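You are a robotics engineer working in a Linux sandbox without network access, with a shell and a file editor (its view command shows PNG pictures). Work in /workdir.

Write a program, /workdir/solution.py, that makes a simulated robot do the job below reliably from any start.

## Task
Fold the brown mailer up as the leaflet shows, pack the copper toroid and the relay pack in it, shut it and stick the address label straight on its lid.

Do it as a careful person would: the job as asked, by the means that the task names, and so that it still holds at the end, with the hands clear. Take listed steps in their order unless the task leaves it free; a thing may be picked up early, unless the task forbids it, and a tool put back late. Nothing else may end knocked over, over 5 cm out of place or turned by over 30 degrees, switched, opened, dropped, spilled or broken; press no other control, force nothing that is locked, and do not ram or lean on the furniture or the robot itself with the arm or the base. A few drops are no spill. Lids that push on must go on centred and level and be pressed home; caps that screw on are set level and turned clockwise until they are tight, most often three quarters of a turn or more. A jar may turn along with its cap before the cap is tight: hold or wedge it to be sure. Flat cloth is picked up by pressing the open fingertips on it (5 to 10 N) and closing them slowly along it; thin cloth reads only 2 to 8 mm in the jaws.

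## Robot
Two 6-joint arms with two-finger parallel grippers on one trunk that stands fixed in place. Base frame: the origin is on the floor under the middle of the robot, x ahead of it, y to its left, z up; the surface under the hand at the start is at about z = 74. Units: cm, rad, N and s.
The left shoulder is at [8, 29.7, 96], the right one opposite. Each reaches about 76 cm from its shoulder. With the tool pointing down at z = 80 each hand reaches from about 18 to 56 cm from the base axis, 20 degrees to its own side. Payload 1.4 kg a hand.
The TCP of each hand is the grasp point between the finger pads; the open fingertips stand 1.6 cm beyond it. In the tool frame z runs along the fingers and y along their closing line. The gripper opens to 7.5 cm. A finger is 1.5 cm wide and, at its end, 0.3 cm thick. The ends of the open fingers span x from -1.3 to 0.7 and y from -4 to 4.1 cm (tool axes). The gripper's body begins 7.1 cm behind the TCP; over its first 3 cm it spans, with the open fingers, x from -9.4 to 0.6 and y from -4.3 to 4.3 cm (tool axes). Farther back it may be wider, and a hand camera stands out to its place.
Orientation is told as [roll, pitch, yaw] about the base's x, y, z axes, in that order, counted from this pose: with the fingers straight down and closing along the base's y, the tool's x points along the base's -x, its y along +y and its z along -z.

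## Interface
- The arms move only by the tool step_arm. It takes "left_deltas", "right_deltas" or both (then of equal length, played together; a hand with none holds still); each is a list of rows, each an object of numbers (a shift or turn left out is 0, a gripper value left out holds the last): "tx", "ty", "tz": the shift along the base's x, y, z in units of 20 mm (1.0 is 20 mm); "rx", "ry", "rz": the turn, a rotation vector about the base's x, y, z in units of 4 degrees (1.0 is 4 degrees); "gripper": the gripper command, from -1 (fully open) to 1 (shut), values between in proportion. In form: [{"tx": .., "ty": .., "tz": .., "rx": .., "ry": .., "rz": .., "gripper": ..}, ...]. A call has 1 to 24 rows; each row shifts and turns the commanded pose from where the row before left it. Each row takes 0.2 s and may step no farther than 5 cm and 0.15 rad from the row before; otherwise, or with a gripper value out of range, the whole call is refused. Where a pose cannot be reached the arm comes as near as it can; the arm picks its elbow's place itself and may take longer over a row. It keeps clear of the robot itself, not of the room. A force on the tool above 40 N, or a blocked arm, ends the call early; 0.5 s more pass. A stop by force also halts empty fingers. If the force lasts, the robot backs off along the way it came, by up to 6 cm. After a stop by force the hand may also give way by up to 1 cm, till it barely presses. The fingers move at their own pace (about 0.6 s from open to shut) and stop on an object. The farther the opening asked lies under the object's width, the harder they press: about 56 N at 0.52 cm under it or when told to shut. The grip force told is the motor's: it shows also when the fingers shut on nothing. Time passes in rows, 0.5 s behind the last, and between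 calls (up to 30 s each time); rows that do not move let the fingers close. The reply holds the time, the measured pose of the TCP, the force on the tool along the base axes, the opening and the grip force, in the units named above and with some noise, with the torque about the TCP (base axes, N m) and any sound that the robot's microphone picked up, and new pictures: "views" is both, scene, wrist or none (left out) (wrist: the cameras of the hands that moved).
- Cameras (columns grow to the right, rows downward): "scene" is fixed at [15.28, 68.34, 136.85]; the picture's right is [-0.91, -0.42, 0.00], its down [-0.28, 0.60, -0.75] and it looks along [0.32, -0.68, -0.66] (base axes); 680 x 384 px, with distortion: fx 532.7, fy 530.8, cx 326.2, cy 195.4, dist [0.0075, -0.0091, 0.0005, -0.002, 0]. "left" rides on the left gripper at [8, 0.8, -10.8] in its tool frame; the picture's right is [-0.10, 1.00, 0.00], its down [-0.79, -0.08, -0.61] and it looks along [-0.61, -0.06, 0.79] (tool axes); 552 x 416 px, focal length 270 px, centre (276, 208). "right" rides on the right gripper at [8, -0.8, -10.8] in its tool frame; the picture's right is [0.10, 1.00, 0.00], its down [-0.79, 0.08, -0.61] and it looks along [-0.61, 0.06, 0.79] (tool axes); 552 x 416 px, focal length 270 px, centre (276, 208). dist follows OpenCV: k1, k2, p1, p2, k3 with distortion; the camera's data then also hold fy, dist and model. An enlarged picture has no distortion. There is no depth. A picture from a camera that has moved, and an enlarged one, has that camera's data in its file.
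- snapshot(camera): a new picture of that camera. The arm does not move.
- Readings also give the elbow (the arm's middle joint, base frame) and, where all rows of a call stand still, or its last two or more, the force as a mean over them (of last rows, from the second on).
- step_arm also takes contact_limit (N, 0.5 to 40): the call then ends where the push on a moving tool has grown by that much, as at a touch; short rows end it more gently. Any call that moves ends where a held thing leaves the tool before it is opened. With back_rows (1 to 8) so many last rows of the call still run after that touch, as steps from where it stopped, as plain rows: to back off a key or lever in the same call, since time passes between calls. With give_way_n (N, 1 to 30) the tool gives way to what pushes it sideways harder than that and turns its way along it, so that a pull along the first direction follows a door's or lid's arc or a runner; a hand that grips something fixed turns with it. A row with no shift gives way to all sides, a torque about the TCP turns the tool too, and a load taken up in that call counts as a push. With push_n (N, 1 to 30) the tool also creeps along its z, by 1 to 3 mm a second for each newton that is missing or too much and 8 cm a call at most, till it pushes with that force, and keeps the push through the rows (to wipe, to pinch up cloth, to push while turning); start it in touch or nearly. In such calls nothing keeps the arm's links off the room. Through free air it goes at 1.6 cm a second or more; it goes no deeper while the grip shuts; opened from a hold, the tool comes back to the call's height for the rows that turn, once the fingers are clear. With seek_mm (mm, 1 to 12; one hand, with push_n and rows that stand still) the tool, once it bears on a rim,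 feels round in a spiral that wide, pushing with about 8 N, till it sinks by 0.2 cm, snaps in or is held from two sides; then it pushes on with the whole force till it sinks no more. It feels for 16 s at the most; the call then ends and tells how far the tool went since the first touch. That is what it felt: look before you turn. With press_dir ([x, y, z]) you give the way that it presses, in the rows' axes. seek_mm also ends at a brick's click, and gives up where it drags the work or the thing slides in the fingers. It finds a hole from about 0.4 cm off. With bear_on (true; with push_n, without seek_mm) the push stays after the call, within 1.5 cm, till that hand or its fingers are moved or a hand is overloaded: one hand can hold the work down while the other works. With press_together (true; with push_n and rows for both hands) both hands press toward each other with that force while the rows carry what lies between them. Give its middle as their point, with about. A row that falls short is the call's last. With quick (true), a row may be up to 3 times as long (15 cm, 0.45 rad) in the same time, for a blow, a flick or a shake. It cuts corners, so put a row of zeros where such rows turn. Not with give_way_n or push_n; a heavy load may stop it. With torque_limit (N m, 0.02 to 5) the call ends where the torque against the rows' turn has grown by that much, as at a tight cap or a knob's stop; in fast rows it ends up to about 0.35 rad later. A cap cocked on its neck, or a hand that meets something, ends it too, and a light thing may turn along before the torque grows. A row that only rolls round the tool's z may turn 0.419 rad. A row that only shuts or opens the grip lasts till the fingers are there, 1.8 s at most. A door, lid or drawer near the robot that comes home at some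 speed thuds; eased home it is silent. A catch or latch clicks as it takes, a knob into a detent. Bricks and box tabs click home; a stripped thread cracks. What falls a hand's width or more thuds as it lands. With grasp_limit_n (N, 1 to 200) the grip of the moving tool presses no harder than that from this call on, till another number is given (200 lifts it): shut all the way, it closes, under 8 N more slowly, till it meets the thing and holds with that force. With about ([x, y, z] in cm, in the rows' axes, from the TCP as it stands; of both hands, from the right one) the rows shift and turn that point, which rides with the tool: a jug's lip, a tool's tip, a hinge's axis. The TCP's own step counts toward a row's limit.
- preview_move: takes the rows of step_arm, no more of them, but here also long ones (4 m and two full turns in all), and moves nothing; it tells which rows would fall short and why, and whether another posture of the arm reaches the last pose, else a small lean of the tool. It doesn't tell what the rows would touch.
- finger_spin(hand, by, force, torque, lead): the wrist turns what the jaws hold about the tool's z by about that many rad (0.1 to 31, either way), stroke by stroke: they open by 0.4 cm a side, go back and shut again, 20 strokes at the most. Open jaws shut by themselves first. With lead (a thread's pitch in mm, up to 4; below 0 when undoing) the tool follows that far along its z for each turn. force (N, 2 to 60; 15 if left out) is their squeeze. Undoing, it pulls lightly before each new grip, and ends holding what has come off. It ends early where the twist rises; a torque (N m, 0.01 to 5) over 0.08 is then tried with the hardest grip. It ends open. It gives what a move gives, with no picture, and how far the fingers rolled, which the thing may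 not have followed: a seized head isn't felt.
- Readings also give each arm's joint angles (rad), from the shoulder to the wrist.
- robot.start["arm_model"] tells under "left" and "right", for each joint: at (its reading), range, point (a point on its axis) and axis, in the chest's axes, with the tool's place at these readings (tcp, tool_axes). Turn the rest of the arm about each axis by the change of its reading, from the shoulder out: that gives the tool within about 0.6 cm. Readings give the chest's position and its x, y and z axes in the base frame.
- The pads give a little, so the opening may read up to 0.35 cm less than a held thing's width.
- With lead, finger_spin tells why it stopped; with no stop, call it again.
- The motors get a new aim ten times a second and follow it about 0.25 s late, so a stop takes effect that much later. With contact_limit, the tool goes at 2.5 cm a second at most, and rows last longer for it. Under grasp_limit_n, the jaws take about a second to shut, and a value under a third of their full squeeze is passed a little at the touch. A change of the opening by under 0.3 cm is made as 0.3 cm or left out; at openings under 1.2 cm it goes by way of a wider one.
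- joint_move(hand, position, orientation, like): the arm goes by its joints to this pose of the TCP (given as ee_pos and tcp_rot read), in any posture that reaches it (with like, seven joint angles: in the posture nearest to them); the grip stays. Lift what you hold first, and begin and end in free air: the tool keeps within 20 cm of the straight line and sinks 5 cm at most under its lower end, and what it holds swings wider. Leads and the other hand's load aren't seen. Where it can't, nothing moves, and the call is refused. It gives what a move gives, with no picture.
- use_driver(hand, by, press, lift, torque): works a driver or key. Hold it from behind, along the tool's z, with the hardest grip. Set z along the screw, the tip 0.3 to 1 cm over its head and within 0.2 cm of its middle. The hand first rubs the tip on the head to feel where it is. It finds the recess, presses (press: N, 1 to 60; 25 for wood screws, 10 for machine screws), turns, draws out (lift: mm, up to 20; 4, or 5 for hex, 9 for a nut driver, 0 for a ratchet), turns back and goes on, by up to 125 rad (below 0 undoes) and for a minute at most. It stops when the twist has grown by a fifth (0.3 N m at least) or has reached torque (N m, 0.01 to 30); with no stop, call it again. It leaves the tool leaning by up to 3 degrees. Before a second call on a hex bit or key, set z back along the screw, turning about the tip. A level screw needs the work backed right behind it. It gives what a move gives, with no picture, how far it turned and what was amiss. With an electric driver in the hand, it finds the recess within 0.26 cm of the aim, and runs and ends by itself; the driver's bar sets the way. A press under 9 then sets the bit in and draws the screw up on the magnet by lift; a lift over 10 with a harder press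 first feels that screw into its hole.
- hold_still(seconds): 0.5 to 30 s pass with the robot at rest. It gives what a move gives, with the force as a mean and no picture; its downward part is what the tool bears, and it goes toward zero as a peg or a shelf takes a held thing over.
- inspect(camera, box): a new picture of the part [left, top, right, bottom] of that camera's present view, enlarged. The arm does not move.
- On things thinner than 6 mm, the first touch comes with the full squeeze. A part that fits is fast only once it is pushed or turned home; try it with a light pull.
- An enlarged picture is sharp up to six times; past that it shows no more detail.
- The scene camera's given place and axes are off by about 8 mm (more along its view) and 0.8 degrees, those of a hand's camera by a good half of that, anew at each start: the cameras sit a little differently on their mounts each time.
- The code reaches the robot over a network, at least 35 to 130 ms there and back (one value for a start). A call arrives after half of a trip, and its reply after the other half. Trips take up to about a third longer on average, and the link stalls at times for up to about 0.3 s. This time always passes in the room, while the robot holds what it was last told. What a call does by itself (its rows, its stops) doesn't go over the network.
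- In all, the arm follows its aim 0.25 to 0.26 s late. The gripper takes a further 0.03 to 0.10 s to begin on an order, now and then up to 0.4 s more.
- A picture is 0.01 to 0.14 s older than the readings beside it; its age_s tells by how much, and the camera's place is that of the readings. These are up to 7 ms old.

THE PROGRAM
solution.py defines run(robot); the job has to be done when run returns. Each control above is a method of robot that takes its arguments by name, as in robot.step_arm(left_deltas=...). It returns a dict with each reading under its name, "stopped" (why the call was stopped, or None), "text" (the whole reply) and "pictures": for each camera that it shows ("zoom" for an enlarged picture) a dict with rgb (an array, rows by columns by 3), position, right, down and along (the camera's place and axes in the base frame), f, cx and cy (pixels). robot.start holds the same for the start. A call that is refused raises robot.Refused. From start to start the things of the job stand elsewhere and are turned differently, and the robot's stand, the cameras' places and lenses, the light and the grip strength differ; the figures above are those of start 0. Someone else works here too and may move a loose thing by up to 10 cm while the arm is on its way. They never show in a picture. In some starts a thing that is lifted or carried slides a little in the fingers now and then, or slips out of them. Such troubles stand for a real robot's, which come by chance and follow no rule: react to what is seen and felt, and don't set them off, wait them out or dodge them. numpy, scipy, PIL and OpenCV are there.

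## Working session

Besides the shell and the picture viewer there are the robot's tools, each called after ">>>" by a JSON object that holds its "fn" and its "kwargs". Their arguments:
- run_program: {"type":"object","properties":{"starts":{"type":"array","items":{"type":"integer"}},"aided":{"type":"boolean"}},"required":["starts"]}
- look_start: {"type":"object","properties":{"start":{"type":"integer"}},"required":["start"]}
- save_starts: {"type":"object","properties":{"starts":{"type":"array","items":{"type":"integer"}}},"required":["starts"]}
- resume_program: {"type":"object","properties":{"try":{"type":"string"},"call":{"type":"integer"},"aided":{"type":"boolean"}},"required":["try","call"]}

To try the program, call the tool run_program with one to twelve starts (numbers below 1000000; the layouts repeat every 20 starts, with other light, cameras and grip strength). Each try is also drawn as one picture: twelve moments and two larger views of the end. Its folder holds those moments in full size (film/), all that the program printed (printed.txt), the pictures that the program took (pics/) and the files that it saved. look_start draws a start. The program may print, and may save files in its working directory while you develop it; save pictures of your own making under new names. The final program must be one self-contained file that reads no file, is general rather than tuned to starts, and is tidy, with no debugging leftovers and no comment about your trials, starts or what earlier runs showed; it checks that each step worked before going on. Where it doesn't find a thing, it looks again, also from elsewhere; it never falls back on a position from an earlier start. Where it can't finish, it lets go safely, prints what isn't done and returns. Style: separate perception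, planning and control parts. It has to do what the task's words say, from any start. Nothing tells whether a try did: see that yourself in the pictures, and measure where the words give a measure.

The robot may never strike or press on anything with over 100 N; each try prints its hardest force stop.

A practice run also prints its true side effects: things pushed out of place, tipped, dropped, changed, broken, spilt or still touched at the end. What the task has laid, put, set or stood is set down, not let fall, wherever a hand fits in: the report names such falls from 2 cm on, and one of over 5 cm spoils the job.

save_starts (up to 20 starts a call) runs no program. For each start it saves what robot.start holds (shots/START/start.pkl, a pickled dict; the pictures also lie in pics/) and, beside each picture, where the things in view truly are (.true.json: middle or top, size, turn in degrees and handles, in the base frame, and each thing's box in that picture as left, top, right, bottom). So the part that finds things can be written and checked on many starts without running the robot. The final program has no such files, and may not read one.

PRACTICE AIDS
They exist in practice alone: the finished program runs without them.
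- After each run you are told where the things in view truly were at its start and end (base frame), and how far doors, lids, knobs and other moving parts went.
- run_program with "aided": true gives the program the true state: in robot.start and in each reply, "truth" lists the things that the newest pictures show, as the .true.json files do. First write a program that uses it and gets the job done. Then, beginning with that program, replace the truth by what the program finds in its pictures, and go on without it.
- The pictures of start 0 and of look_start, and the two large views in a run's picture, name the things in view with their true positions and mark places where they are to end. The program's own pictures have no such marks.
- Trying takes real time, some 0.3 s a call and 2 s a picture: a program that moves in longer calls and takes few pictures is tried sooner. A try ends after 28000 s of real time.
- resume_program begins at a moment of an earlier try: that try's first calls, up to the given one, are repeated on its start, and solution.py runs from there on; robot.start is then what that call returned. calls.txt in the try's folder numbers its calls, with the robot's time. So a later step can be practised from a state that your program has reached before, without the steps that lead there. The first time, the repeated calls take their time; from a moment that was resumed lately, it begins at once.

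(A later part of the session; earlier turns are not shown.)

```bash
cd /workdir && ls && wc -l src/* && cat exp/p2.py && cat exp/live.py
```

```text
an0.py
an1.py
an10.py
an11.py
an12.py
an13.py
an14.py
an15.py
an16.py
an17.py
an18.py
an19.py
an2.py
an20.py
an21.py
an22.py
an23.py
an24.py
an25.py
an26.py
an27.py
an28.py
an29.py
an3.py
an30.py
an31.py
an32.py
an33.py
an34.py
an35.py
an36.py
an37.py
an38.py
an4.py
an40.py
an41.py
an42.py
an43.py
an5.py
an50.py
an6.py
an7.py
an8.py
an9.py
build.py
calfit.py
calmodel.py
coll.pkl
collx.npy
e1.py
ed1.py
ed2.py
ed3.py
ed4.py
exp
geo0.py
kp.py
last.sh
lay.py
mont.py
o.sh
old
pics
reach.py
rect.py
runs
shots
solution.py
src
start0
su.py
sub.py
v
vj.py
   181 src/00_head.py
    91 src/10_mailer.py
   198 src/20_belief.py
   203 src/21_survey.py
   212 src/22_tracking.py
   143 src/30_reach.py
    95 src/32_routes.py
   201 src/35_strokes.py
   334 src/36_pushes.py
   180 src/37_places.py
   177 src/38_things.py
   226 src/40_control.py
   205 src/45_watching.py
   346 src/50_folding.py
   162 src/55_things.py
   231 src/60_job.py
  3185 total
START=int(os.getcwd().split('start')[-1])
if START%2: Pinch.PRESS=17
else: Pinch.PRESS=20
PEEK|={'pressed','left','rolled','pinched','curled'}
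Job.MOST_TRIES=4
import pickle,time,os,traceback
np.set_printoptions(precision=2,suppress=True,linewidth=200)
AL=lambda n:n.replace(' wall top',' top').replace(' lid wing',' wing').replace(' wall','').replace(' flap','')
AB=lambda n:''.join(w[0] for w in n.replace('wing','g').split()) if ' ' in n else n
FR=lambda f:None if f is None else np.r_[f[:2,3],deg(yaw_of(f))].round(1)
T0=time.time()
import builtins
def print(*a,**k):
    with open("out.txt","a") as f: builtins.print(*a,file=f)
class Spy:
    def __init__(s,robot,n=0): s.r=robot; s.n=n; s.start=robot.start; s.Refused=robot.Refused; s.truth={}; s.fresh={}; s.t=0; s.eat(robot.start)
    def eat(s,r):
        s.fresh.update({t['name'].replace('brown mailer ',''):t for t in (r.get('truth') or [])}); s.truth.update(s.fresh); s.t=r.get('time',s.t)
    def __getattr__(s,name):
        def f(**k):
            s.n+=1; r=getattr(s.r,name)(**k)
            if name not in('snapshot','inspect'): s.fresh={}
            s.eat(r)
            if 'left_ee_pos' in r and name!='snapshot':
                open('log.txt','a').write('%d %.1f %s '%(s.n,r['time'],''.join(h[0]+str(len(k[h+'_deltas'])) for h in HANDS if h+'_deltas' in k) or name)+' | '.join('%s w%.2f f%s'%(r[h+'_ee_pos'],r[h+'_grip_width'],r[h+'_wrist_force']) for h in HANDS)+'\n')
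            for l in r['text'].split('\n'):
                if name not in('inspect','snapshot') and l.strip() and not l.startswith(('time','left_','right_','chest','truth','picture','stops so far','left joints','right joints')): print('   [%d] %s'%(s.n,l[:110]))
            return r
        return f
def overlay(belief,p,name,polys=()):
    im=cv2.cvtColor(p.rgb,cv2.COLOR_RGB2BGR).copy(); poses=Model(belief.box,belief.angles).poses
    for c in [apply(t,c[3]) for t,c in zip(poses,PANELS.values())]+list(polys):
        cv2.polylines(im,[np.clip(p.project(c)*16,-1e5,1e5).astype('i4')],True,(0,255,0),1,cv2.LINE_AA,4)
    cv2.imwrite(name+'.jpg',im)
def compare(w,tag):
    fr=w.rig.robot.fresh; T={AL(n):t['now'] for n,t in fr.items() if 'now' in t}; m=fr.get('brown mailer'); A=w.belief.angles; b=FR(w.belief.box)
    s='  %s[%d] box %s'%(tag,w.rig.robot.n,b)
    if m: s+=' err %s%s'%(np.r_[b[:2]-m['centre'][:2],(b[2]-m['yaw']+180)%360-180].round(1),' TILT %s'%m['tilt'] if m['tilt'] else '')
    if T: s+=' '+' '.join('%s=%d/%d%s'%(AB(n),T[n],deg(A[n]),'!!'*int(abs(T[n]-deg(A[n]))>5)) for n in HINGES if n in T and (abs(T[n]-deg(A[n]))>2.5 or (tag=='obs' and abs(T[n])>3 and n not in w.locked)))
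    else: s+=' '+' '.join('%s=%d'%(AB(n),deg(A[n])) for n in HINGES if tag=='obs' and abs(A[n])>.05 and n not in w.locked)
    print(s,flush=True)
def keep(w,pics,before,tag,**more):
    n=w.rig.robot.n
    pickle.dump(dict(pics=[{k:v for k,v in p.__dict__.items() if k not in('smooth','warmth','colours')} for p in pics],mean=before.mean,cov=before.cov,truth=dict(w.rig.robot.fresh),**more),open('k%03d_%s.pkl'%(n,tag),'wb'))
    for p in pics: overlay(w.belief,p,'s%03d_%s_%s'%(n,tag,p.source))
def hook(cls,name):
    def deco(f):
        old=getattr(cls,name); setattr(cls,name,lambda s,*a,**k:f(old,s,*a,**k))
    return deco
PICS=[]; PEEK=set()
@hook(Rig,'picture')
def _(old,s,*a):
    p=old(s,*a); PICS.append(p); return p
@hook(Watcher,'look')
def _(old,s,*hands):
    PICS.clear(); b=s.belief.copy()
    try: old(s,*hands)
    finally: compare(s,'look'); keep(s,PICS,b,'look')
@hook(Watcher,'observe')
def _(old,s,hinges=()):
    PICS.clear(); b=s.belief.copy(); old(s,hinges); compare(s,'obs'); keep(s,PICS,b,'obs',hinges=hinges,locked=set(s.locked))
@hook(Watcher,'survey')
def _(old,s):
    PICS.clear()
    try: old(s)
    finally: keep(s,PICS,s.belief,'survey')
    compare(s,'survey'); print('   edge',s.table.edge,'label',FR(s.label),[(i.name,FR(f)) for i,f in s.places.items()])
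@hook(Watcher,'sight_item')
def _(old,s,item,hand):
    PICS.clear(); r=old(s,item,hand); t=s.rig.robot.fresh.get(item.name,{}); print('  item',item.name,r,FR(s.places[item]),t.get('centre'),t.get('yaw')); keep(s,PICS,s.belief,'item'); return r
@hook(Watcher,'contents')
def _(old,s):
    PICS.clear(); r=old(s); fr=s.rig.robot.fresh; print('  contents',[i.name for i in r],[(apply(inv(s.belief.box),fr[i.name]['centre']),fr[i.name]['tilt']) for i in ITEMS if i.name in fr]); keep(s,PICS,s.belief,'contents'); return r
@hook(Watcher,'sight_label')
def _(old,s,hand,frame,*a,**k):
    PICS.clear(); r=old(s,hand,frame,*a,**k); t=s.rig.robot.fresh.get('address label',{})
    print('  label',hand,None if r is None else np.r_[r[:3,3],deg(yaw_of(r))],t.get('centre'),t.get('yaw'),t.get('tilt')); keep(s,PICS,s.belief,'label',frame=frame)
    for p in PICS: overlay(s.belief,p,'s%03d_label_%s'%(s.rig.robot.n,p.source),[apply(frame if r is None else r,LABEL_HALF*np.array([[1,1,0],[1,-1,0],[-1,-1,0],[-1,1,0]]))])
    return r
def snap(w,tag):
    p=w.close_up('scene',apply(w.belief.box,np.array([(u,v,z) for u in(-16,16) for v in(-9,12) for z in(0,12)])))
    if p is not None: cv2.imwrite('s%03d_%s.jpg'%(w.rig.robot.n,tag.replace(' ','_')),p.rgb[...,::-1])
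    return ' '.join('%s=%d'%(AB(AL(n)),t['now']) for n,t in w.rig.robot.fresh.items() if 'now' in t and abs(t['now'])>3 and AL(n) not in w.locked)
BOTH=set()
def note(s,tag,hand,**v):
    if tag in BOTH:
        PICS.clear(); ps=[s.rig.picture(h) for h in HANDS]; keep(s.watcher,ps,s.belief,tag,hand=hand)
    a=s.arms[hand]; B=inv(s.belief.box); r=s.rig.reply
    print('     %s[%d] %s tip %s w %.2f f %s'%(tag,s.rig.robot.n,hand[0],apply(B@a.tool,FINGERTIP).round(1),a.opening,r[hand+'_wrist_force']),' '.join('%s %s'%(k,np.round(x,1)) for k,x in v.items()),snap(s.watcher,tag) if tag in PEEK else '',flush=True)
Bench.note=note
@hook(Bench,'back_off')
def _(old,s):
    print('     trouble:',snap(s.watcher,'trouble'),[l.name for l in traceback.extract_tb(__import__('sys').exc_info()[2])][1:]); old(s)
@hook(Job,'move')
def _(old,s,goal):
    print('  move',FR(s.belief.box),'->',FR(goal)); old(s,goal)
def save(job,name):
    rig,w=job.rig,job.watcher
    pickle.dump(dict(n=rig.robot.n,start={k:v for k,v in rig.robot.start.items()},mean=job.belief.mean,cov=job.belief.cov,reply={k:v for k,v in rig.reply.items() if k!='pictures'},
      arms={h:{k:v for k,v in a.__dict__.items() if k not in('belief','kinematics')} for h,a in rig.arms.items()},table=w.table.__dict__,places={i.name:f for i,f in w.places.items()},label=w.label,locked=w.locked,
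      job={k:v for k,v in job.__dict__.items() if k not in('rig','belief','room','watcher','bench','handling','peel','layout')},layout=job.layout and job.layout.__dict__),open(name,'wb'))
def restore(robot,path):
    st=pickle.load(open(path,'rb')); spy=Spy(robot,st['n']); spy.start=st['start']; job=Job(spy); w=job.watcher
    job.belief.mean,job.belief.cov=st['mean'],st['cov']; job.rig.reply=st['reply']; job.__dict__.update(st['job'])
    if st.get('layout'): job.layout=Layout.__new__(Layout); job.layout.__dict__.update(st['layout'])
    for h,a in job.rig.arms.items(): a.__dict__.update(st['arms'][h])
    tb=Table.__new__(Table); tb.__dict__.update(st['table']); job.room.things['table']=tb; w.note_label(st['label']); w.locked=st['locked']
    for i in ITEMS:
        if i.name in st['places']: w.note_item(i,st['places'][i.name])
    return job
STOP=[]; CAP=[2400]
@hook(Job,'next_task')
def _(old,s):
    t=old(s); save(s,'cp%03d.pkl'%s.rig.robot.n); print('TASK',t and t[0],'call',s.rig.robot.n,'t %.0f'%s.rig.robot.t,'real %.0f cpu %.0f'%(time.time()-T0,time.process_time()),flush=True)
    return None if t and (t[0] in STOP or time.time()-T0>CAP[0]) else t
real_run=run
FROM=[None]
def run(robot):
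    try:
        if robot.start['time']>1: resume(robot,*FROM)
        else: real_run(Spy(robot))
    except Exception: print('CRASH',traceback.format_exc()[-1500:])
def resume(robot,tr,n,retry=True):
    job=restore(robot,'/workdir/runs/%s/cp%03d.pkl'%(tr,n))
    try: job.work(); print('DONE')
    except Trouble as t: print('Not done:',t); job.bench.back_off()
    job.rig.travel(**{h:rest_pose(h) for h in HANDS})
```

```bash
cd /workdir && cat src/35_strokes.py
```

```text
# ---------------------------------------------------------------- planning: strokes, in the mailer's frame

OPEN = 7.5
CREASE_MOMENT = 0.7  # N cm, for each cm of crease
PRESS = 20.0  # N: with which a hand holds the blank down
FACE_SLOPE = rad(8)  # of the fingers' outer faces


class Step:
    """One row's aim for one hand: the tool's pose, the opening, and a force to push with at a point of the tool."""

    def __init__(self, target, width=None, force=None, at=(0, 0, TIP)):
        self.target, self.width, self.force, self.at = target, width, force, at

    def within(self, frame):
        return Step(frame @ self.target, self.width, None if self.force is None else frame[:3, :3] @ self.force, self.at)


def raised(tool, height):
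    return pose(height * Z) @ tool


class Edge:
    """A spot on the outer edge of a panel that lies on the table, and the arc on which it rises."""

    def __init__(self, name, spot):
        _, point, self.axis, _ = PANELS[name]
        self.name, self.out = name, np.cross(Z, self.axis)
        self.moment = CREASE_MOMENT * np.ptp(PANELS[name][3] @ self.axis)
        self.length = (vec(*spot, 0) - point) @ self.out
        self.hinge = vec(*spot, CARD / 2) - self.length * self.out

    def direction(self, angle):
        return self.out * math.cos(angle) + Z * math.sin(angle)


class Pinch:
    """Raises a flat panel with one hand: one open finger stands on its parent, the other is shut on its edge,
    and the hand rolls over the standing finger."""

    PRESS, GRIP, FIRST_ROLL = 19.0, 8.0, rad(8)
    TRIES = ((0, 0.45), (-0.8, 0.65), (0.3, 0.55), (-1.5, 0.35))  # degrees by which the standing finger is lower; gap left at the edge

    def __init__(self, edge, hand, side, slant, roll):
        self.edge, self.hand, self.roll = edge, hand, rad(roll)
        upright = aimed(Z + side * math.tan(rad(slant)), side)
        outer, self.middle = np.sign(upright[:, 1] @ edge.out) * Y, vec(0.45 * np.sign(slant), 0, TIP)
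        self.catching, self.standing = self.middle + 3.73 * outer, self.middle - 3.8 * outer
        self.axes = rot(-edge.axis * (CARD + 0.03) / OPEN) @ upright
        self.stroke = [Step(raised(self.start(), 2.5), OPEN)] + self.rolling(self.start(), np.linspace(0, self.roll, 3), self.PRESS + 8)

    def start(self, angle=0.0, attempt=0):
        """The tool's pose before its fingers shut on a panel that stands at this angle."""
        tilt, gap = self.TRIES[attempt % len(self.TRIES)]
        spot = self.edge.hinge * [1, 1, 0] + self.edge.out * (self.edge.length * math.cos(angle) + gap + 0.3 * (angle > 0))
        level = placed(self.axes, spot, self.catching)
        if angle > 0:
            return turn_about(apply(level, self.standing), self.edge.axis * 0.3 * self.edge.length * math.sin(angle) / OPEN) @ level
        return turn_about(apply(level, self.middle), self.edge.axis * rad(tilt)) @ level

    def rolling(self, start, rolls, press):
        return [Step(turn_about(apply(start, self.standing), self.edge.axis * roll) @ start, 0, -Z * press, self.standing)
                for roll in rolls]

    def fits(self, room, frame, angles):
        return room.allows(self.hand, [step.within(frame) for step in self.stroke], standing_card(frame, [angles], family(self.edge.name)))


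class Press:
    """Holds the mailer down with the shut fingertips."""

    def __init__(self, axes, point, force=PRESS, width=0.0, touched=()):
        lowest = tip_corner(axes, -Z) * [1, abs(axes[2, 1]) > 0.05, 1]
        self.tool, self.force, self.width, self.touched = placed(axes, point, lowest), -Z * force, width, touched
        self.approach = raised(self.tool, 2)

    def taking(self):
        return [Step(raised(self.tool, 1))] + touch_down(self.tool, -self.force[2])

    def loosening(self):
        return []

    def leaving(self):
        return [Step(self.tool, force=-Z * press) for press in (5, 0)] + [Step(raised(self.tool, z)) for z in (0.5, 1.5, 3)]


def leaning_axes(side, near, out, back, turn):
    """Tool axes that lean by so many degrees toward two directions, the camera being turned from the second toward the first."""
    return aimed(Z + side * math.tan(rad(out)) + near * math.tan(rad(back)), near * math.cos(rad(turn)) + side * math.sin(rad(turn)))


def presses(hand, points, frame, height=CARD, force=PRESS, touched=()):
    """Ways for one hand to press on one of these points, the more upright ones first."""
    side = frame[:3, :3].T @ Y * -SIDES[hand]
    near = frame[:3, :3].T @ -X
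    leans = [(15, 15), (25, 0), (25, 25), (5, 30), (25, -15), (38, 0), (35, 25), (15, 40), (38, -20), (48, 0), (45, 30),
             (54, 0), (54, 25)]
    axes = [leaning_axes(side, near, *lean, turn) for lean in leans for turn in (45, 0, 90)]
    return [Press(a, vec(*point, height), force, 0.0, touched) for point in points for a in axes]


class Grip:
    """Holds the mailer by the faces of a panel."""

    width = 5.0

    def __init__(self, tool, touched, first, force=5, reach_in=5.0):
        """`first` is the pose in which the panel is taken."""
        self.tool, self.touched, self.first, self.force, self.reach_in = tool, touched, first, -Z * force, reach_in
        self.approach = self.first @ pose(-reach_in * Z)

    def taking(self):
        return ([Step(blend(self.approach, self.first, share)) for share in (0.2, 0.5, 0.76, 1, 1)]
                + [Step(self.first, 0)] * 4 + self.setting())

    def setting(self):
        return [Step(blend(self.first, self.tool, share), force=self.force) for share in np.linspace(0.2, 1, 5)]

    def loosening(self):
        return [Step(self.tool, 0, self.force * 0.3)] + [Step(self.tool, self.width)] * 2

    def leaving(self):
        return [Step(self.tool @ pose(-Z * self.reach_in * k)) for k in (0.2, 0.6, 1)]


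class FrontGrip(Grip):
    """Holds the mailer by its front wall, and sets that wall upright."""

    def __init__(self, hand, angles, along, slant, height=2.8, width=5.0):
        side, self.width, self.wall = SIDES[hand] * X, width, angles["front"]
        flat = placed(aimed(-Y + side * math.tan(rad(slant)), side), vec(0, -HALF_WIDTH - height, CARD / 2) + along * side, (0, 0, TIP))
        upright, first = (panel_poses({"front": wall})["front"] @ flat for wall in (rad(89), self.wall))
        super().__init__(upright, ("front",), first, 9)

    def lifting(self, tilts):
        """Steps that tilt the mailer about its back edge by so many degrees."""
        return [Step(tilted(rad(tilt)) @ self.tool) for tilt in tilts]


def front_grips(hand, angles):
    return [FrontGrip(hand, angles, along, slant) for slant in (28, 38) for along in (4.4, 3.2)]


class Fold:
    """Folds a raised panel right over with the flat of the shut fingers while the other hand holds the blank."""

    DEPTH = 1.4

    def __init__(self, edge, hand, side, slant, lean, anchors):
        """The fingers slant to one side, and lean outward, by so many degrees."""
        self.edge, self.hand, self.anchors, self.hold = edge, hand, anchors, None
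        self.axes = aimed(Z + edge.out * math.tan(rad(lean)) + side * math.tan(rad(slant)), side)
        self.face = rad(90 - lean) + FACE_SLOPE
        self.corner = tip_corner(self.axes, -edge.out - Z)
        self.stroke = [Step(self.tool(a, self.DEPTH, beyond)) for a, beyond in zip(rad([25, 65, 110, 178]), (1, 0, 0, 0))]

    def tool(self, angle, depth=0.0, beyond=0.0):
        """The tool's pose with the panel's edge lying on the finger, `depth` above its tip."""
        edge = self.edge
        tip = (edge.hinge + edge.length * edge.direction(angle) - depth * edge.direction(max(angle, self.face))
               - CARD / 2 * edge.direction(angle + math.pi / 2))
        return placed(self.axes, tip + beyond * edge.out, self.corner)

    def fits(self, room, frame, angles):
        """Whether both hands have room with the mailer in this frame; chooses the holding hand's pose."""
        holder, name = OTHER[self.hand], self.edge.name
        if not room.allows(self.hand, [step.within(frame) for step in self.stroke], standing_card(frame, [angles], family(name))):
            return False
        swept = [{name: angle} for angle in rad([45, 70, 90, 110, 135, 160])]
        self.hold = choose_hold(room, holder, frame, presses(holder, self.anchors, frame), self.stroke, swept)
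        return self.hold is not None


class Together:
    """Strokes of several kinds that must all have room; of each kind the first that has is chosen."""

    def __init__(self, *kinds):
        self.kinds, self.chosen = kinds, []

    def fits(self, room, frame, angles):
        found = (fitting(room, frame, ways, angles) for ways in self.kinds)
        self.chosen = list(itertools.takewhile(bool, found))
        return len(self.chosen) == len(self.kinds)


def pinches(name, hands=HANDS):
    """The ways to raise the flat front wall, or the flat back wall by an ear, the preferred ones first."""
    spots = [(3.5, -10.2), (7, -10.2)] if name == "front" else [(10.1, 9.86)]
    return [Pinch(Edge(name, (along * SIDES[hand], out)), hand, SIDES[hand] * X, slant, roll)
            for roll in (33, 26) for slant in (0, 8, 15) for along, out in spots for hand in hands]


def front_folds():
    """The ways to fold the raised front wall over."""
    return [Fold(Edge("front", (along * s, -10.2)), hand, s * X, slant, lean, [(-2 * s, 2.6), (-4 * s, 2.6)])
            for lean in (0, -10) for slant in (12, 22, 30) for along in (5.5, 7.5) for hand, s in SIDES.items()]


def touch_down(tool, press, at=(0, 0, TIP)):
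    """Steps that bring the fingertips down on a spot and press."""
    return [Step(raised(tool, z)) for z in (0.5, 0.15)] + [Step(tool, force=-Z * press * k, at=at) for k in (0.3, 0.65, 1, 1)]
```

```bash
cd /workdir && cat src/50_folding.py
```

```text
# ---------------------------------------------------------------- control: working on the card


class Bench:
    """Both hands at work on the mailer."""

    def __init__(self, rig, watcher):
        self.rig, self.belief, self.room, self.arms = rig, rig.belief, rig.room, rig.arms
        self.watcher, self.holding, self.misses = watcher, {}, collections.Counter()

    def play(self, frame, options=None, **paths):
        self.rig.play({hand: [step.within(frame) for step in path] for hand, path in paths.items()}, **options or {})

    def slide(self, plan):
        """Slides the mailer along a path under the fingertips."""
        self.rig.travel(dict.fromkeys(HANDS, 0), **{hand: raised(tools[0], 3) for hand, tools in plan.tools.items()})
        self.rig.settle(*HANDS, within=0.25, tries=2)
        self.watcher.look(*HANDS)
        self.rig.play({hand: [Step(raised(tools[0], z)) for z in (2, 1.1)] + touch_down(tools[0], plan.PRESS) for hand, tools in plan.tools.items()})
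        tips = lambda: np.array([apply(self.arms[hand].tool, FINGERTIP) for hand in HANDS]) * [1, 1, 0]
        held, more = apply(inv(self.belief.box), tips()), np.zeros((2, 3))
        pull = lambda way: plan.PRESS * (plan.DRAG * way / max(np.linalg.norm(way), 0.5) - Z)
        self.rig.play({hand: [Step(b, force=pull((b - a)[:3, 3])) for a, b in zip(tools, tools[1:])] for hand, tools in plan.tools.items()})
        for _ in range(4):
            lags = apply(plan.path[-1], held) - tips()
            self.note("slid", "left", lags=lags[:, :2].ravel(), right=self.rig.reply["right_wrist_force"])
            if np.linalg.norm(lags, axis=1).max() < 0.4:
                break
            more += np.clip(lags, -1.2, 1.2)
            self.rig.play({hand: [Step(plan.tools[hand][-1], force=pull(lag) + extra)] * 2 for hand, lag, extra in zip(HANDS, lags, more)})
        (u, v, _), (x, y, _) = held[1] - held[0], np.diff(tips(), axis=0)[0]
        turn = math.atan2(y, x) - math.atan2(v, u)
        self.belief.put(level(*(tips().mean(0) - rot(Z * turn) @ held.mean(0))[:2], turn), 0.8, 4)
        self.let_go(HANDS, 3)

    def carry(self, plan):
        """Slides the mailer along a path by its front wall."""
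        hand, grip = plan.hand, plan.grip
        self.take_hold(hand, grip, **{OTHER[hand]: rest_pose(OTHER[hand])})
        self.rig.play({hand: [Step(frame @ grip.tool) for frame in plan.path[1:]]})
        self.rig.settle(hand, within=0.2, tries=2)
        self.belief.put(plan.path[-1], 0.6, 3)
        self.holding[hand] = (plan.path[-1], grip)
        self.release(hand)

    def tip(self, hand, frame, own=(0, 0, TIP)):
        """Where a point of the tool is, in the mailer's frame."""
        return apply(inv(frame) @ self.arms[hand].tool, own)

    def stand_on(self, plan, frame, start, at):
        """Touches down gently; returns the press to ask for so that the force read comes to the plan's."""
        gentle = plan.PRESS - 7
        self.play(frame, **{plan.hand: touch_down(start, gentle, at)})
        return float(np.clip(plan.PRESS + gentle - self.rig.reply[plan.hand + "_wrist_force"][2], gentle, plan.PRESS + 2))

    def catch_edge(self, plan, frame, angle=0.0):
        """Shuts the fingers on an edge, from try to try a little differently, and raises it a bit; returns the tool's
        first pose, the press and the last step."""
        hand, arm, gently = plan.hand, self.arms[plan.hand], dict(grasp_limit_n=plan.GRIP)
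        start, at = plan.start(angle, self.misses[hand]), plan.standing if angle else plan.middle
        self.misses[hand] += 1
        self.rig.go(speed=1, **{hand: frame @ raised(start, 0.7 + plan.edge.length * math.sin(angle))})
        self.rig.settle(hand, within=0.1)
        if angle:
            self.rig.go(speed=0.5, **{hand: frame @ raised(start, 0.7)})
        press = self.stand_on(plan, frame, start, at)
        self.play(frame, gently, **{hand: [Step(start, 6.0, -Z * press, at)] * 5})
        caught, path = arm.opening, plan.rolling(start, plan.FIRST_ROLL * np.arange(1, 5) / 4, press + 2)
        self.play(frame, gently, **{hand: path})
        self.note("catch", hand, attempt=self.misses[hand], caught=caught, press=press)
        if arm.opening < max(caught - 0.45, 5.7) - 0.5 * (angle > 0):
            self.open_pinch(hand, frame, path[-1])
            raise Trouble("the fingers did not catch the edge")
        self.misses[hand] -= 1
        return start, press + 2, path[-1]

    def pinch(self, plan):
        """Raises a panel's edge with one hand."""
        hand, name, other = plan.hand, plan.edge.name, OTHER[plan.hand]
        self.rig.travel({hand: OPEN}, **{hand: self.belief.box @ raised(plan.start(), 3.5), other: rest_pose(other)})
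        self.watcher.look(hand)
        frame, angle = self.belief.box, slope(self.belief.angles, name)
        start, press, _ = self.catch_edge(plan, frame, angle * (angle > rad(4)))
        path = plan.rolling(start, np.linspace(plan.FIRST_ROLL, plan.roll, 9)[1:], press)
        self.play(frame, **{hand: path})
        self.note("rolled", hand)
        self.open_pinch(hand, frame, path[-1])
        self.belief.expect(name, deg(self.belief.angles[name]) + 12, 8)

    def fold_over(self, plan, end=143, dwell=8):
        """Pushes a raised panel over to an angle, so that its crease takes a set."""
        hand, holder, edge, frame = plan.hand, OTHER[plan.hand], plan.edge, self.belief.box
        start = self.belief.angles[edge.name]
        depth = min(plan.DEPTH, edge.length * math.sin(start) - 0.4)
        self.rig.travel(dict.fromkeys(HANDS, 0), **{hand: frame @ plan.tool(start, -1.5, 1.0), holder: frame @ plan.hold.approach})
        path = [Step(plan.tool(start, depth * k, beyond)) for k, beyond in ((0, 0.9), (1, 0.9), (1, 0.7), (1, 0.4), (1, 0.1))]
        path += [Step(plan.tool(start, depth), force=-edge.out * push) for push in (1.5, 3)]
        self.play(frame, **{hand: path, holder: plan.hold.taking()})
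        self.holding[holder] = (frame, plan.hold)
        angles = np.r_[np.arange(deg(start) + 5, 55, 5), np.arange(max(60, deg(start) + 5), end, 9), end]
        extra = 0.0
        for part in np.split(angles, np.searchsorted(angles, [65, 100, 130])):
            path = [Step(plan.tool(rad(a), depth), force=edge.direction(rad(a + 90)) * edge.moment / (edge.length - depth)
                         - edge.out * (np.interp(a, [30, 70], [3, 0]) + extra * math.sin(rad(a))) - Z * np.interp(a, [140, 175], [0, 5]))
                    for a in part]
            if path:
                self.play(frame, **{hand: path})
                lag = self.tip(hand, frame, plan.corner) - apply(path[-1].target, plan.corner)
                extra += 1.5 * (lag @ edge.out) * (part[-1] > 80)
                self.note("at", hand, angle=part[-1], lag=lag)
        self.rig.robot.hold_still(seconds=dwell)
        path = [Step(plan.tool(rad(a), depth)) for a in np.arange(end - 14, 75, -14)]
        self.play(frame, **{hand: path + [Step(pose(edge.out * 0.5 * k + Z * 0.9 * k) @ path[-1].target) for k in (1, 2, 3)]})
        self.belief.nudged(0.2, 1)
        self.belief.expect(edge.name, 0.56 * end, 7)

    def take_hold(self, holder, hold, widths=None, **goals):
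        """Brings the holding hand to its hold, unless it is there already; the other hand goes to its goal."""
        widths = dict(widths or {})
        there = holder in self.holding and gap(self.holding[holder][1].tool, hold.tool)[0] < 0.1
        self.release(*goals, *[] if there else [holder])
        if not there:
            widths[holder], goals[holder] = hold.width, self.belief.box @ hold.approach
        if goals:
            self.rig.travel(widths, **goals)
        if not there:
            self.rig.settle(holder, within=0.15, tries=2)
            self.watcher.look(holder)
            self.play(self.belief.box, **{holder: hold.taking()})
            self.holding[holder] = (self.belief.box, hold)
            self.belief.nudged(0.2, 1.5)
            if isinstance(hold, FrontGrip):
                self.belief.expect("front", 89, 2)
        if OTHER[holder] in widths:
            self.rig.settle(OTHER[holder], within=0.25, tries=2)
            self.watcher.look(OTHER[holder])

    def release(self, *hands):
        """Takes these hands off the mailer, if they hold it."""
        held = {hand: self.holding.pop(hand) for hand in hands if hand in self.holding}
        for part in (lambda hold: hold.loosening(), lambda hold: hold.leaving()):
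            paths = {hand: [step.within(frame) for step in part(hold)] for hand, (frame, hold) in held.items() if part(hold)}
            if paths:
                self.rig.play(paths)
        for _, hold in held.values():
            if isinstance(hold, FrontGrip) and not self.watcher.locked:
                self.belief.expect("front", deg(hold.wall), 4)

    def reach_in(self, plan):
        first = plan.stages[0]
        self.play(self.belief.box, **{plan.hand: [Step(plan.drawn_back(first, share)) for share in (0.75, 0.5, 0.3, 0.15, 0, 0)]})

    def push(self, plan, dwell=0):
        first = plan.stages[0]
        self.take_hold(OTHER[plan.hand], plan.hold, {plan.hand: first.width}, **{plan.hand: self.belief.box @ plan.drawn_back(first)})
        self.reach_in(plan)
        self.sweep(plan)
        self.come_back(plan, dwell)

    def swing(self, plan, dwell):
        """Creases a panel by gripping it and turning it about its hinge."""
        hand, (first, gripped) = plan.hand, plan.stages[:2]
        self.take_hold(OTHER[hand], plan.hold, {hand: first.width}, **{hand: self.belief.box @ plan.drawn_back(first)})
        self.reach_in(plan)
        self.play(self.belief.box, **{hand: [plan.step(gripped)] * 4})
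        self.note("gripped", hand)
        if self.arms[hand].opening < 0.1:
            raise Trouble(f"the fingers missed the {plan.panel}")
        self.sweep(plan, 1, feedback=plan.panel.endswith("wing"))
        self.come_back(plan, dwell)
        self.release(OTHER[hand])
        self.belief.nudged(0.5, 2)

    def roll(self, plan):
        """Raises a side wall, rolls its strip over the ears and presses the tab home."""
        side, holder, s = plan.hand, OTHER[plan.hand], SIDES[plan.hand]
        axes = plan.stages[0].axes
        under = lambda out, height=0.0: placed(axes, vec(s * (19.2 + out), -2.6, 0.9 + height), tip_corner(axes, -Z))
        self.take_hold(holder, plan.hold, {side: 0}, **{side: self.belief.box @ under(3.5, 2)})
        frame, grip = self.belief.box, self.holding[holder][1]
        own = lambda steps: [step.within(inv(frame) @ self.holding[holder][0]) for step in steps]
        self.play(frame, **{holder: own(grip.lifting((3, 7, 11, 15, 19, 19))),
                            side: [Step(under(3.5, height)) for height in (1.5, 1, 0.6, 0.3, 0.1, 0)]})
        self.rig.settle(*HANDS, within=0.15, tries=2)
        self.play(frame, **{side: [Step(under(out)) for out in (2.6, 1.7, 0.8, 0)]})
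        self.note("under", side)
        self.play(frame, **{holder: own(grip.lifting((15, 11, 7, 3, 0)) + [Step(grip.tool, force=grip.force)]),
                            side: [plan.step(stage) for stage in plan.between(*plan.stages[:2], 0.7)]})
        self.sweep(plan, 1, feedback=False)
        self.note("curled", side)
        self.belief.nudged(0.4, 1.5)
        self.seat_tab(side, frame, plan.stages[-1].axes)
        for part in ("outer", "top", "inner", "front ear", "back ear"):
            self.belief.expect(f"{side} {part}", 89.5, 1)
            self.watcher.locked.add(f"{side} {part}")
        self.belief.expect("front", 88, 3)

    def seat_tab(self, side, frame, axes):
        """Squeezes a rolled wall and strokes it downward until its tab clicks."""
        astride, clicks = lambda z: placed(axes, vec(SIDES[side] * 8.4, 0, z), (0, 0, TIP)), self.rig.clicks
        self.play(frame, **{side: [Step(astride(1.6), 1.7)] * 2 + [Step(astride(1.9), 0)] * 4})
        for squeeze in (6, 7.5, 5):
            self.play(frame, dict(grasp_limit_n=squeeze), **{side: [Step(astride(1.9), 0)] * 6})
            self.note("light", side)
            if self.arms[side].opening < 0.6:
                break
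            self.play(frame, **{side: [Step(astride(z), 0, -Z * squeeze * k) for z, k in ((1.6, 0.3), (1.3, 0.6), (1, 0.9), (0.7, 1.2), (0.7, 1.2))]})
            self.note("stroked", side)
            self.play(frame, dict(grasp_limit_n=200), **{side: [Step(astride(1.2), 0)] + [Step(astride(1.2), 1.6)] * 3})
            if self.rig.clicks > clicks:
                break
            self.play(frame, **{side: [Step(astride(1.9), 1.6)] * 2 + [Step(astride(1.9), 0)] * 4})
        self.play(frame, dict(grasp_limit_n=200), **{side: [Step(astride(1.4) @ pose(-Z * back), 3) for back in (0, 0, 1, 3, 5, 7)]})
        if self.rig.clicks == clicks:
            raise Trouble(f"the {side} wall's tab did not click")

    def shut(self, plan):
        """Leads the creased tuck in behind the front wall and presses the lid down."""
        hand, holder = plan.hand, OTHER[plan.hand]
        self.take_hold(holder, plan.hold, {hand: plan.WIDE}, **{hand: self.belief.box @ plan.approach})
        frame = self.belief.box
        try:
            self.play(frame, **{hand: plan.bending})
            self.note("wedged", hand)
            self.keep_to(hand, frame, plan.leaning)
            self.note("leaned", hand)
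            self.release(holder)
            self.keep_to(hand, frame, plan.leading)
            self.note("led", hand)
            self.play(frame, **{hand: plan.pressing})
            self.note("pressed", hand)
            if self.tip(hand, frame, plan.pressing[-1].at)[2] > HEIGHT + 1.1:
                raise Trouble("the lid did not go down")
            self.rig.robot.hold_still(seconds=30)
            for name in ("lid", "tuck", "left wing", "right wing"):
                self.belief.expect(name, 90, 3)
        finally:
            self.belief.nudged(0.5, 2)
            self.let_go([hand], 3, OPEN)
            self.rig.rise(hand, TABLE_Z + 19)

    def press_lid(self, hand, hold):
        """Holds the lid down until its crease has taken a set."""
        self.rig.travel({hand: 0}, **{hand: self.belief.box @ raised(hold.tool, 4.5), OTHER[hand]: rest_pose(OTHER[hand])})
        self.play(self.belief.box, **{hand: [Step(raised(hold.tool, z), force=-Z * 3) for z in (3.5, 2.7, 2, 1.5)] + hold.taking()})
        self.rig.robot.hold_still(seconds=30)
        self.note("pressed", hand)
        self.play(self.belief.box, **{hand: hold.leaving()})
        self.belief.expect("lid", 87, 4)

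    def keep_to(self, hand, frame, path):
        """Plays a path bit by bit, pushing the harder the farther the fingers trail it."""
        more = np.zeros(3)
        for first in range(0, len(path), 2):
            part = path[first:first + 2]
            for _ in range(4):
                self.play(frame, **{hand: [Step(step.target, step.width, step.force + more, step.at) for step in part]})
                part = part[-1:]
                lag = apply(part[0].target, part[0].at) - self.tip(hand, frame, part[0].at)
                more = more + Push.GAIN * lag
                if np.linalg.norm(lag) < 0.25:
                    break
            self.note("kept", hand, lag=lag, more=more)
            if np.linalg.norm(lag) > 0.9:
                raise Trouble("something is in the hand's way")

    def raise_back_wall(self, push, pinch):
        """One hand lifts the flat back wall a little by its ear; the other slips a finger under the tuck and lifts it over."""
        self.rig.travel({pinch.hand: OPEN, push.hand: 0}, **{pinch.hand: self.belief.box @ raised(pinch.start(), 3.5),
                                                             push.hand: self.belief.box @ push.drawn_back(push.stages[0])})
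        self.watcher.look(*HANDS)
        frame = self.belief.box
        *_, lifting = self.catch_edge(pinch, frame)
        self.reach_in(push)
        self.open_pinch(pinch.hand, frame, lifting)
        self.belief.expect("back", 4, 4)
        self.take_hold(pinch.hand, push.hold)
        self.sweep(push)
        self.come_back(push, 0)

    def open_pinch(self, hand, frame, last):
        self.play(frame, **{hand: [Step(last.target, width, last.force * share, last.at)
                                   for width, share in ((last.width, 0.6), (OPEN, 0.5), (OPEN, 0.4), (OPEN, 0))]})
        self.play(frame, dict(grasp_limit_n=200), **{hand: [Step(raised(last.target, z)) for z in (0.5, 1.5, 3)]})
        self.belief.nudged(0.5, 2)

    def act(self, plan, stages, more=np.zeros(3), then=()):
        """Takes the working hand through these stages of a push, and the holding hand along if it has to tilt the mailer."""
        paths = {plan.hand: [step.within(self.belief.box) for step in [plan.step(stage, more) for stage in stages] + list(then)]}
        if "tilt" in stages[0].angles:
            frame, grip = self.holding[OTHER[plan.hand]]
            paths[OTHER[plan.hand]] = [step.within(frame) for step in grip.lifting([stage.angles["tilt"] for stage in stages])]
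        self.rig.play(paths)

    def sweep(self, plan, first=0, feedback=True):
        """Carries out a push from one of its stages on; the holding hand stays down."""
        hand, frame = plan.hand, self.belief.box
        more = np.zeros(3)
        for a, b in zip(plan.stages[first:], plan.stages[first + 1:]):
            stages = plan.between(a, b)
            for _ in range(1 + plan.CORRECTIONS):
                self.act(plan, stages, more)
                lag = apply(plan.step(b).target, plan.tip(b)) - self.tip(hand, frame, plan.tip(b))
                more, stages = more + plan.GAIN * feedback * lag, [b]
                more *= min(1.0, 5 / (np.linalg.norm(more) + 1e-9))
                if (abs(lag @ plan.normal(b)) < 0.45 and np.linalg.norm(lag) < 0.8) or not feedback:
                    break
            self.note("at", hand, angles=np.array(list(b.angles.values())), lag=lag, more=more)

    def come_back(self, plan, dwell):
        """Lets the crease take its set, and follows the panel back."""
        hand, frame = plan.hand, self.belief.box
        if dwell:
            self.rig.robot.hold_still(seconds=dwell)
        self.note("pushed", hand)
        stages = plan.stages[-1:] + plan.returns
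        self.act(plan, [stage for a, b in zip(stages, stages[1:]) for stage in plan.between(a, b, 2.0)])
        self.play(frame, **{hand: [Step(plan.drawn_back(stages[-1], share)) for share in (0, 0.2, 0.5, 1)]})
        self.belief.nudged(0.2, 1)
        for name, angle in stages[-1].angles.items():
            if name in HINGES and abs(rad(angle) - self.belief.angles[name]) > rad(3):
                self.belief.expect(name, angle, 8)

    def let_go(self, hands, height, width=None):
        goals = {hand: self.arms[hand].goal for hand in hands}
        self.rig.play({hand: [Step(goal, force=-Z * press) for press in (4, 0)] + [Step(raised(goal, z), width) for z in (0.5, 1.5, height)]
                       for hand, goal in goals.items()})

    def back_off(self):
        """After trouble: lets go of whatever the hands hold or press on, and draws them back."""
        card = cKDTree(apply(self.belief.box, mailer_points(self.belief.angles)))
        for hand in sorted(HANDS, key=lambda hand: hand in self.holding):
            arm = self.arms[hand]
            try:
                if hand in self.holding:
                    self.release(hand)
                elif card.query(apply(arm.tool, FINGERTIP))[0] < 3 or apply(arm.tool, FINGERTIP)[2] < TABLE_Z + 3:
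                    width = min(max(arm.opening + 1.5, 2.5), OPEN)
                    self.rig.play({hand: [Step(arm.tool @ pose(-Z * back), width) for back in (0, 0.3, 1, 2.5, 4, 5.5)]}, grasp_limit_n=200)
                self.rig.grip(hand, arm.width)
            except Trouble:
                self.rig.reset_command(hand)
        self.belief.nudged(0.8, 4)

    def note(self, *_, **__):
        pass
```

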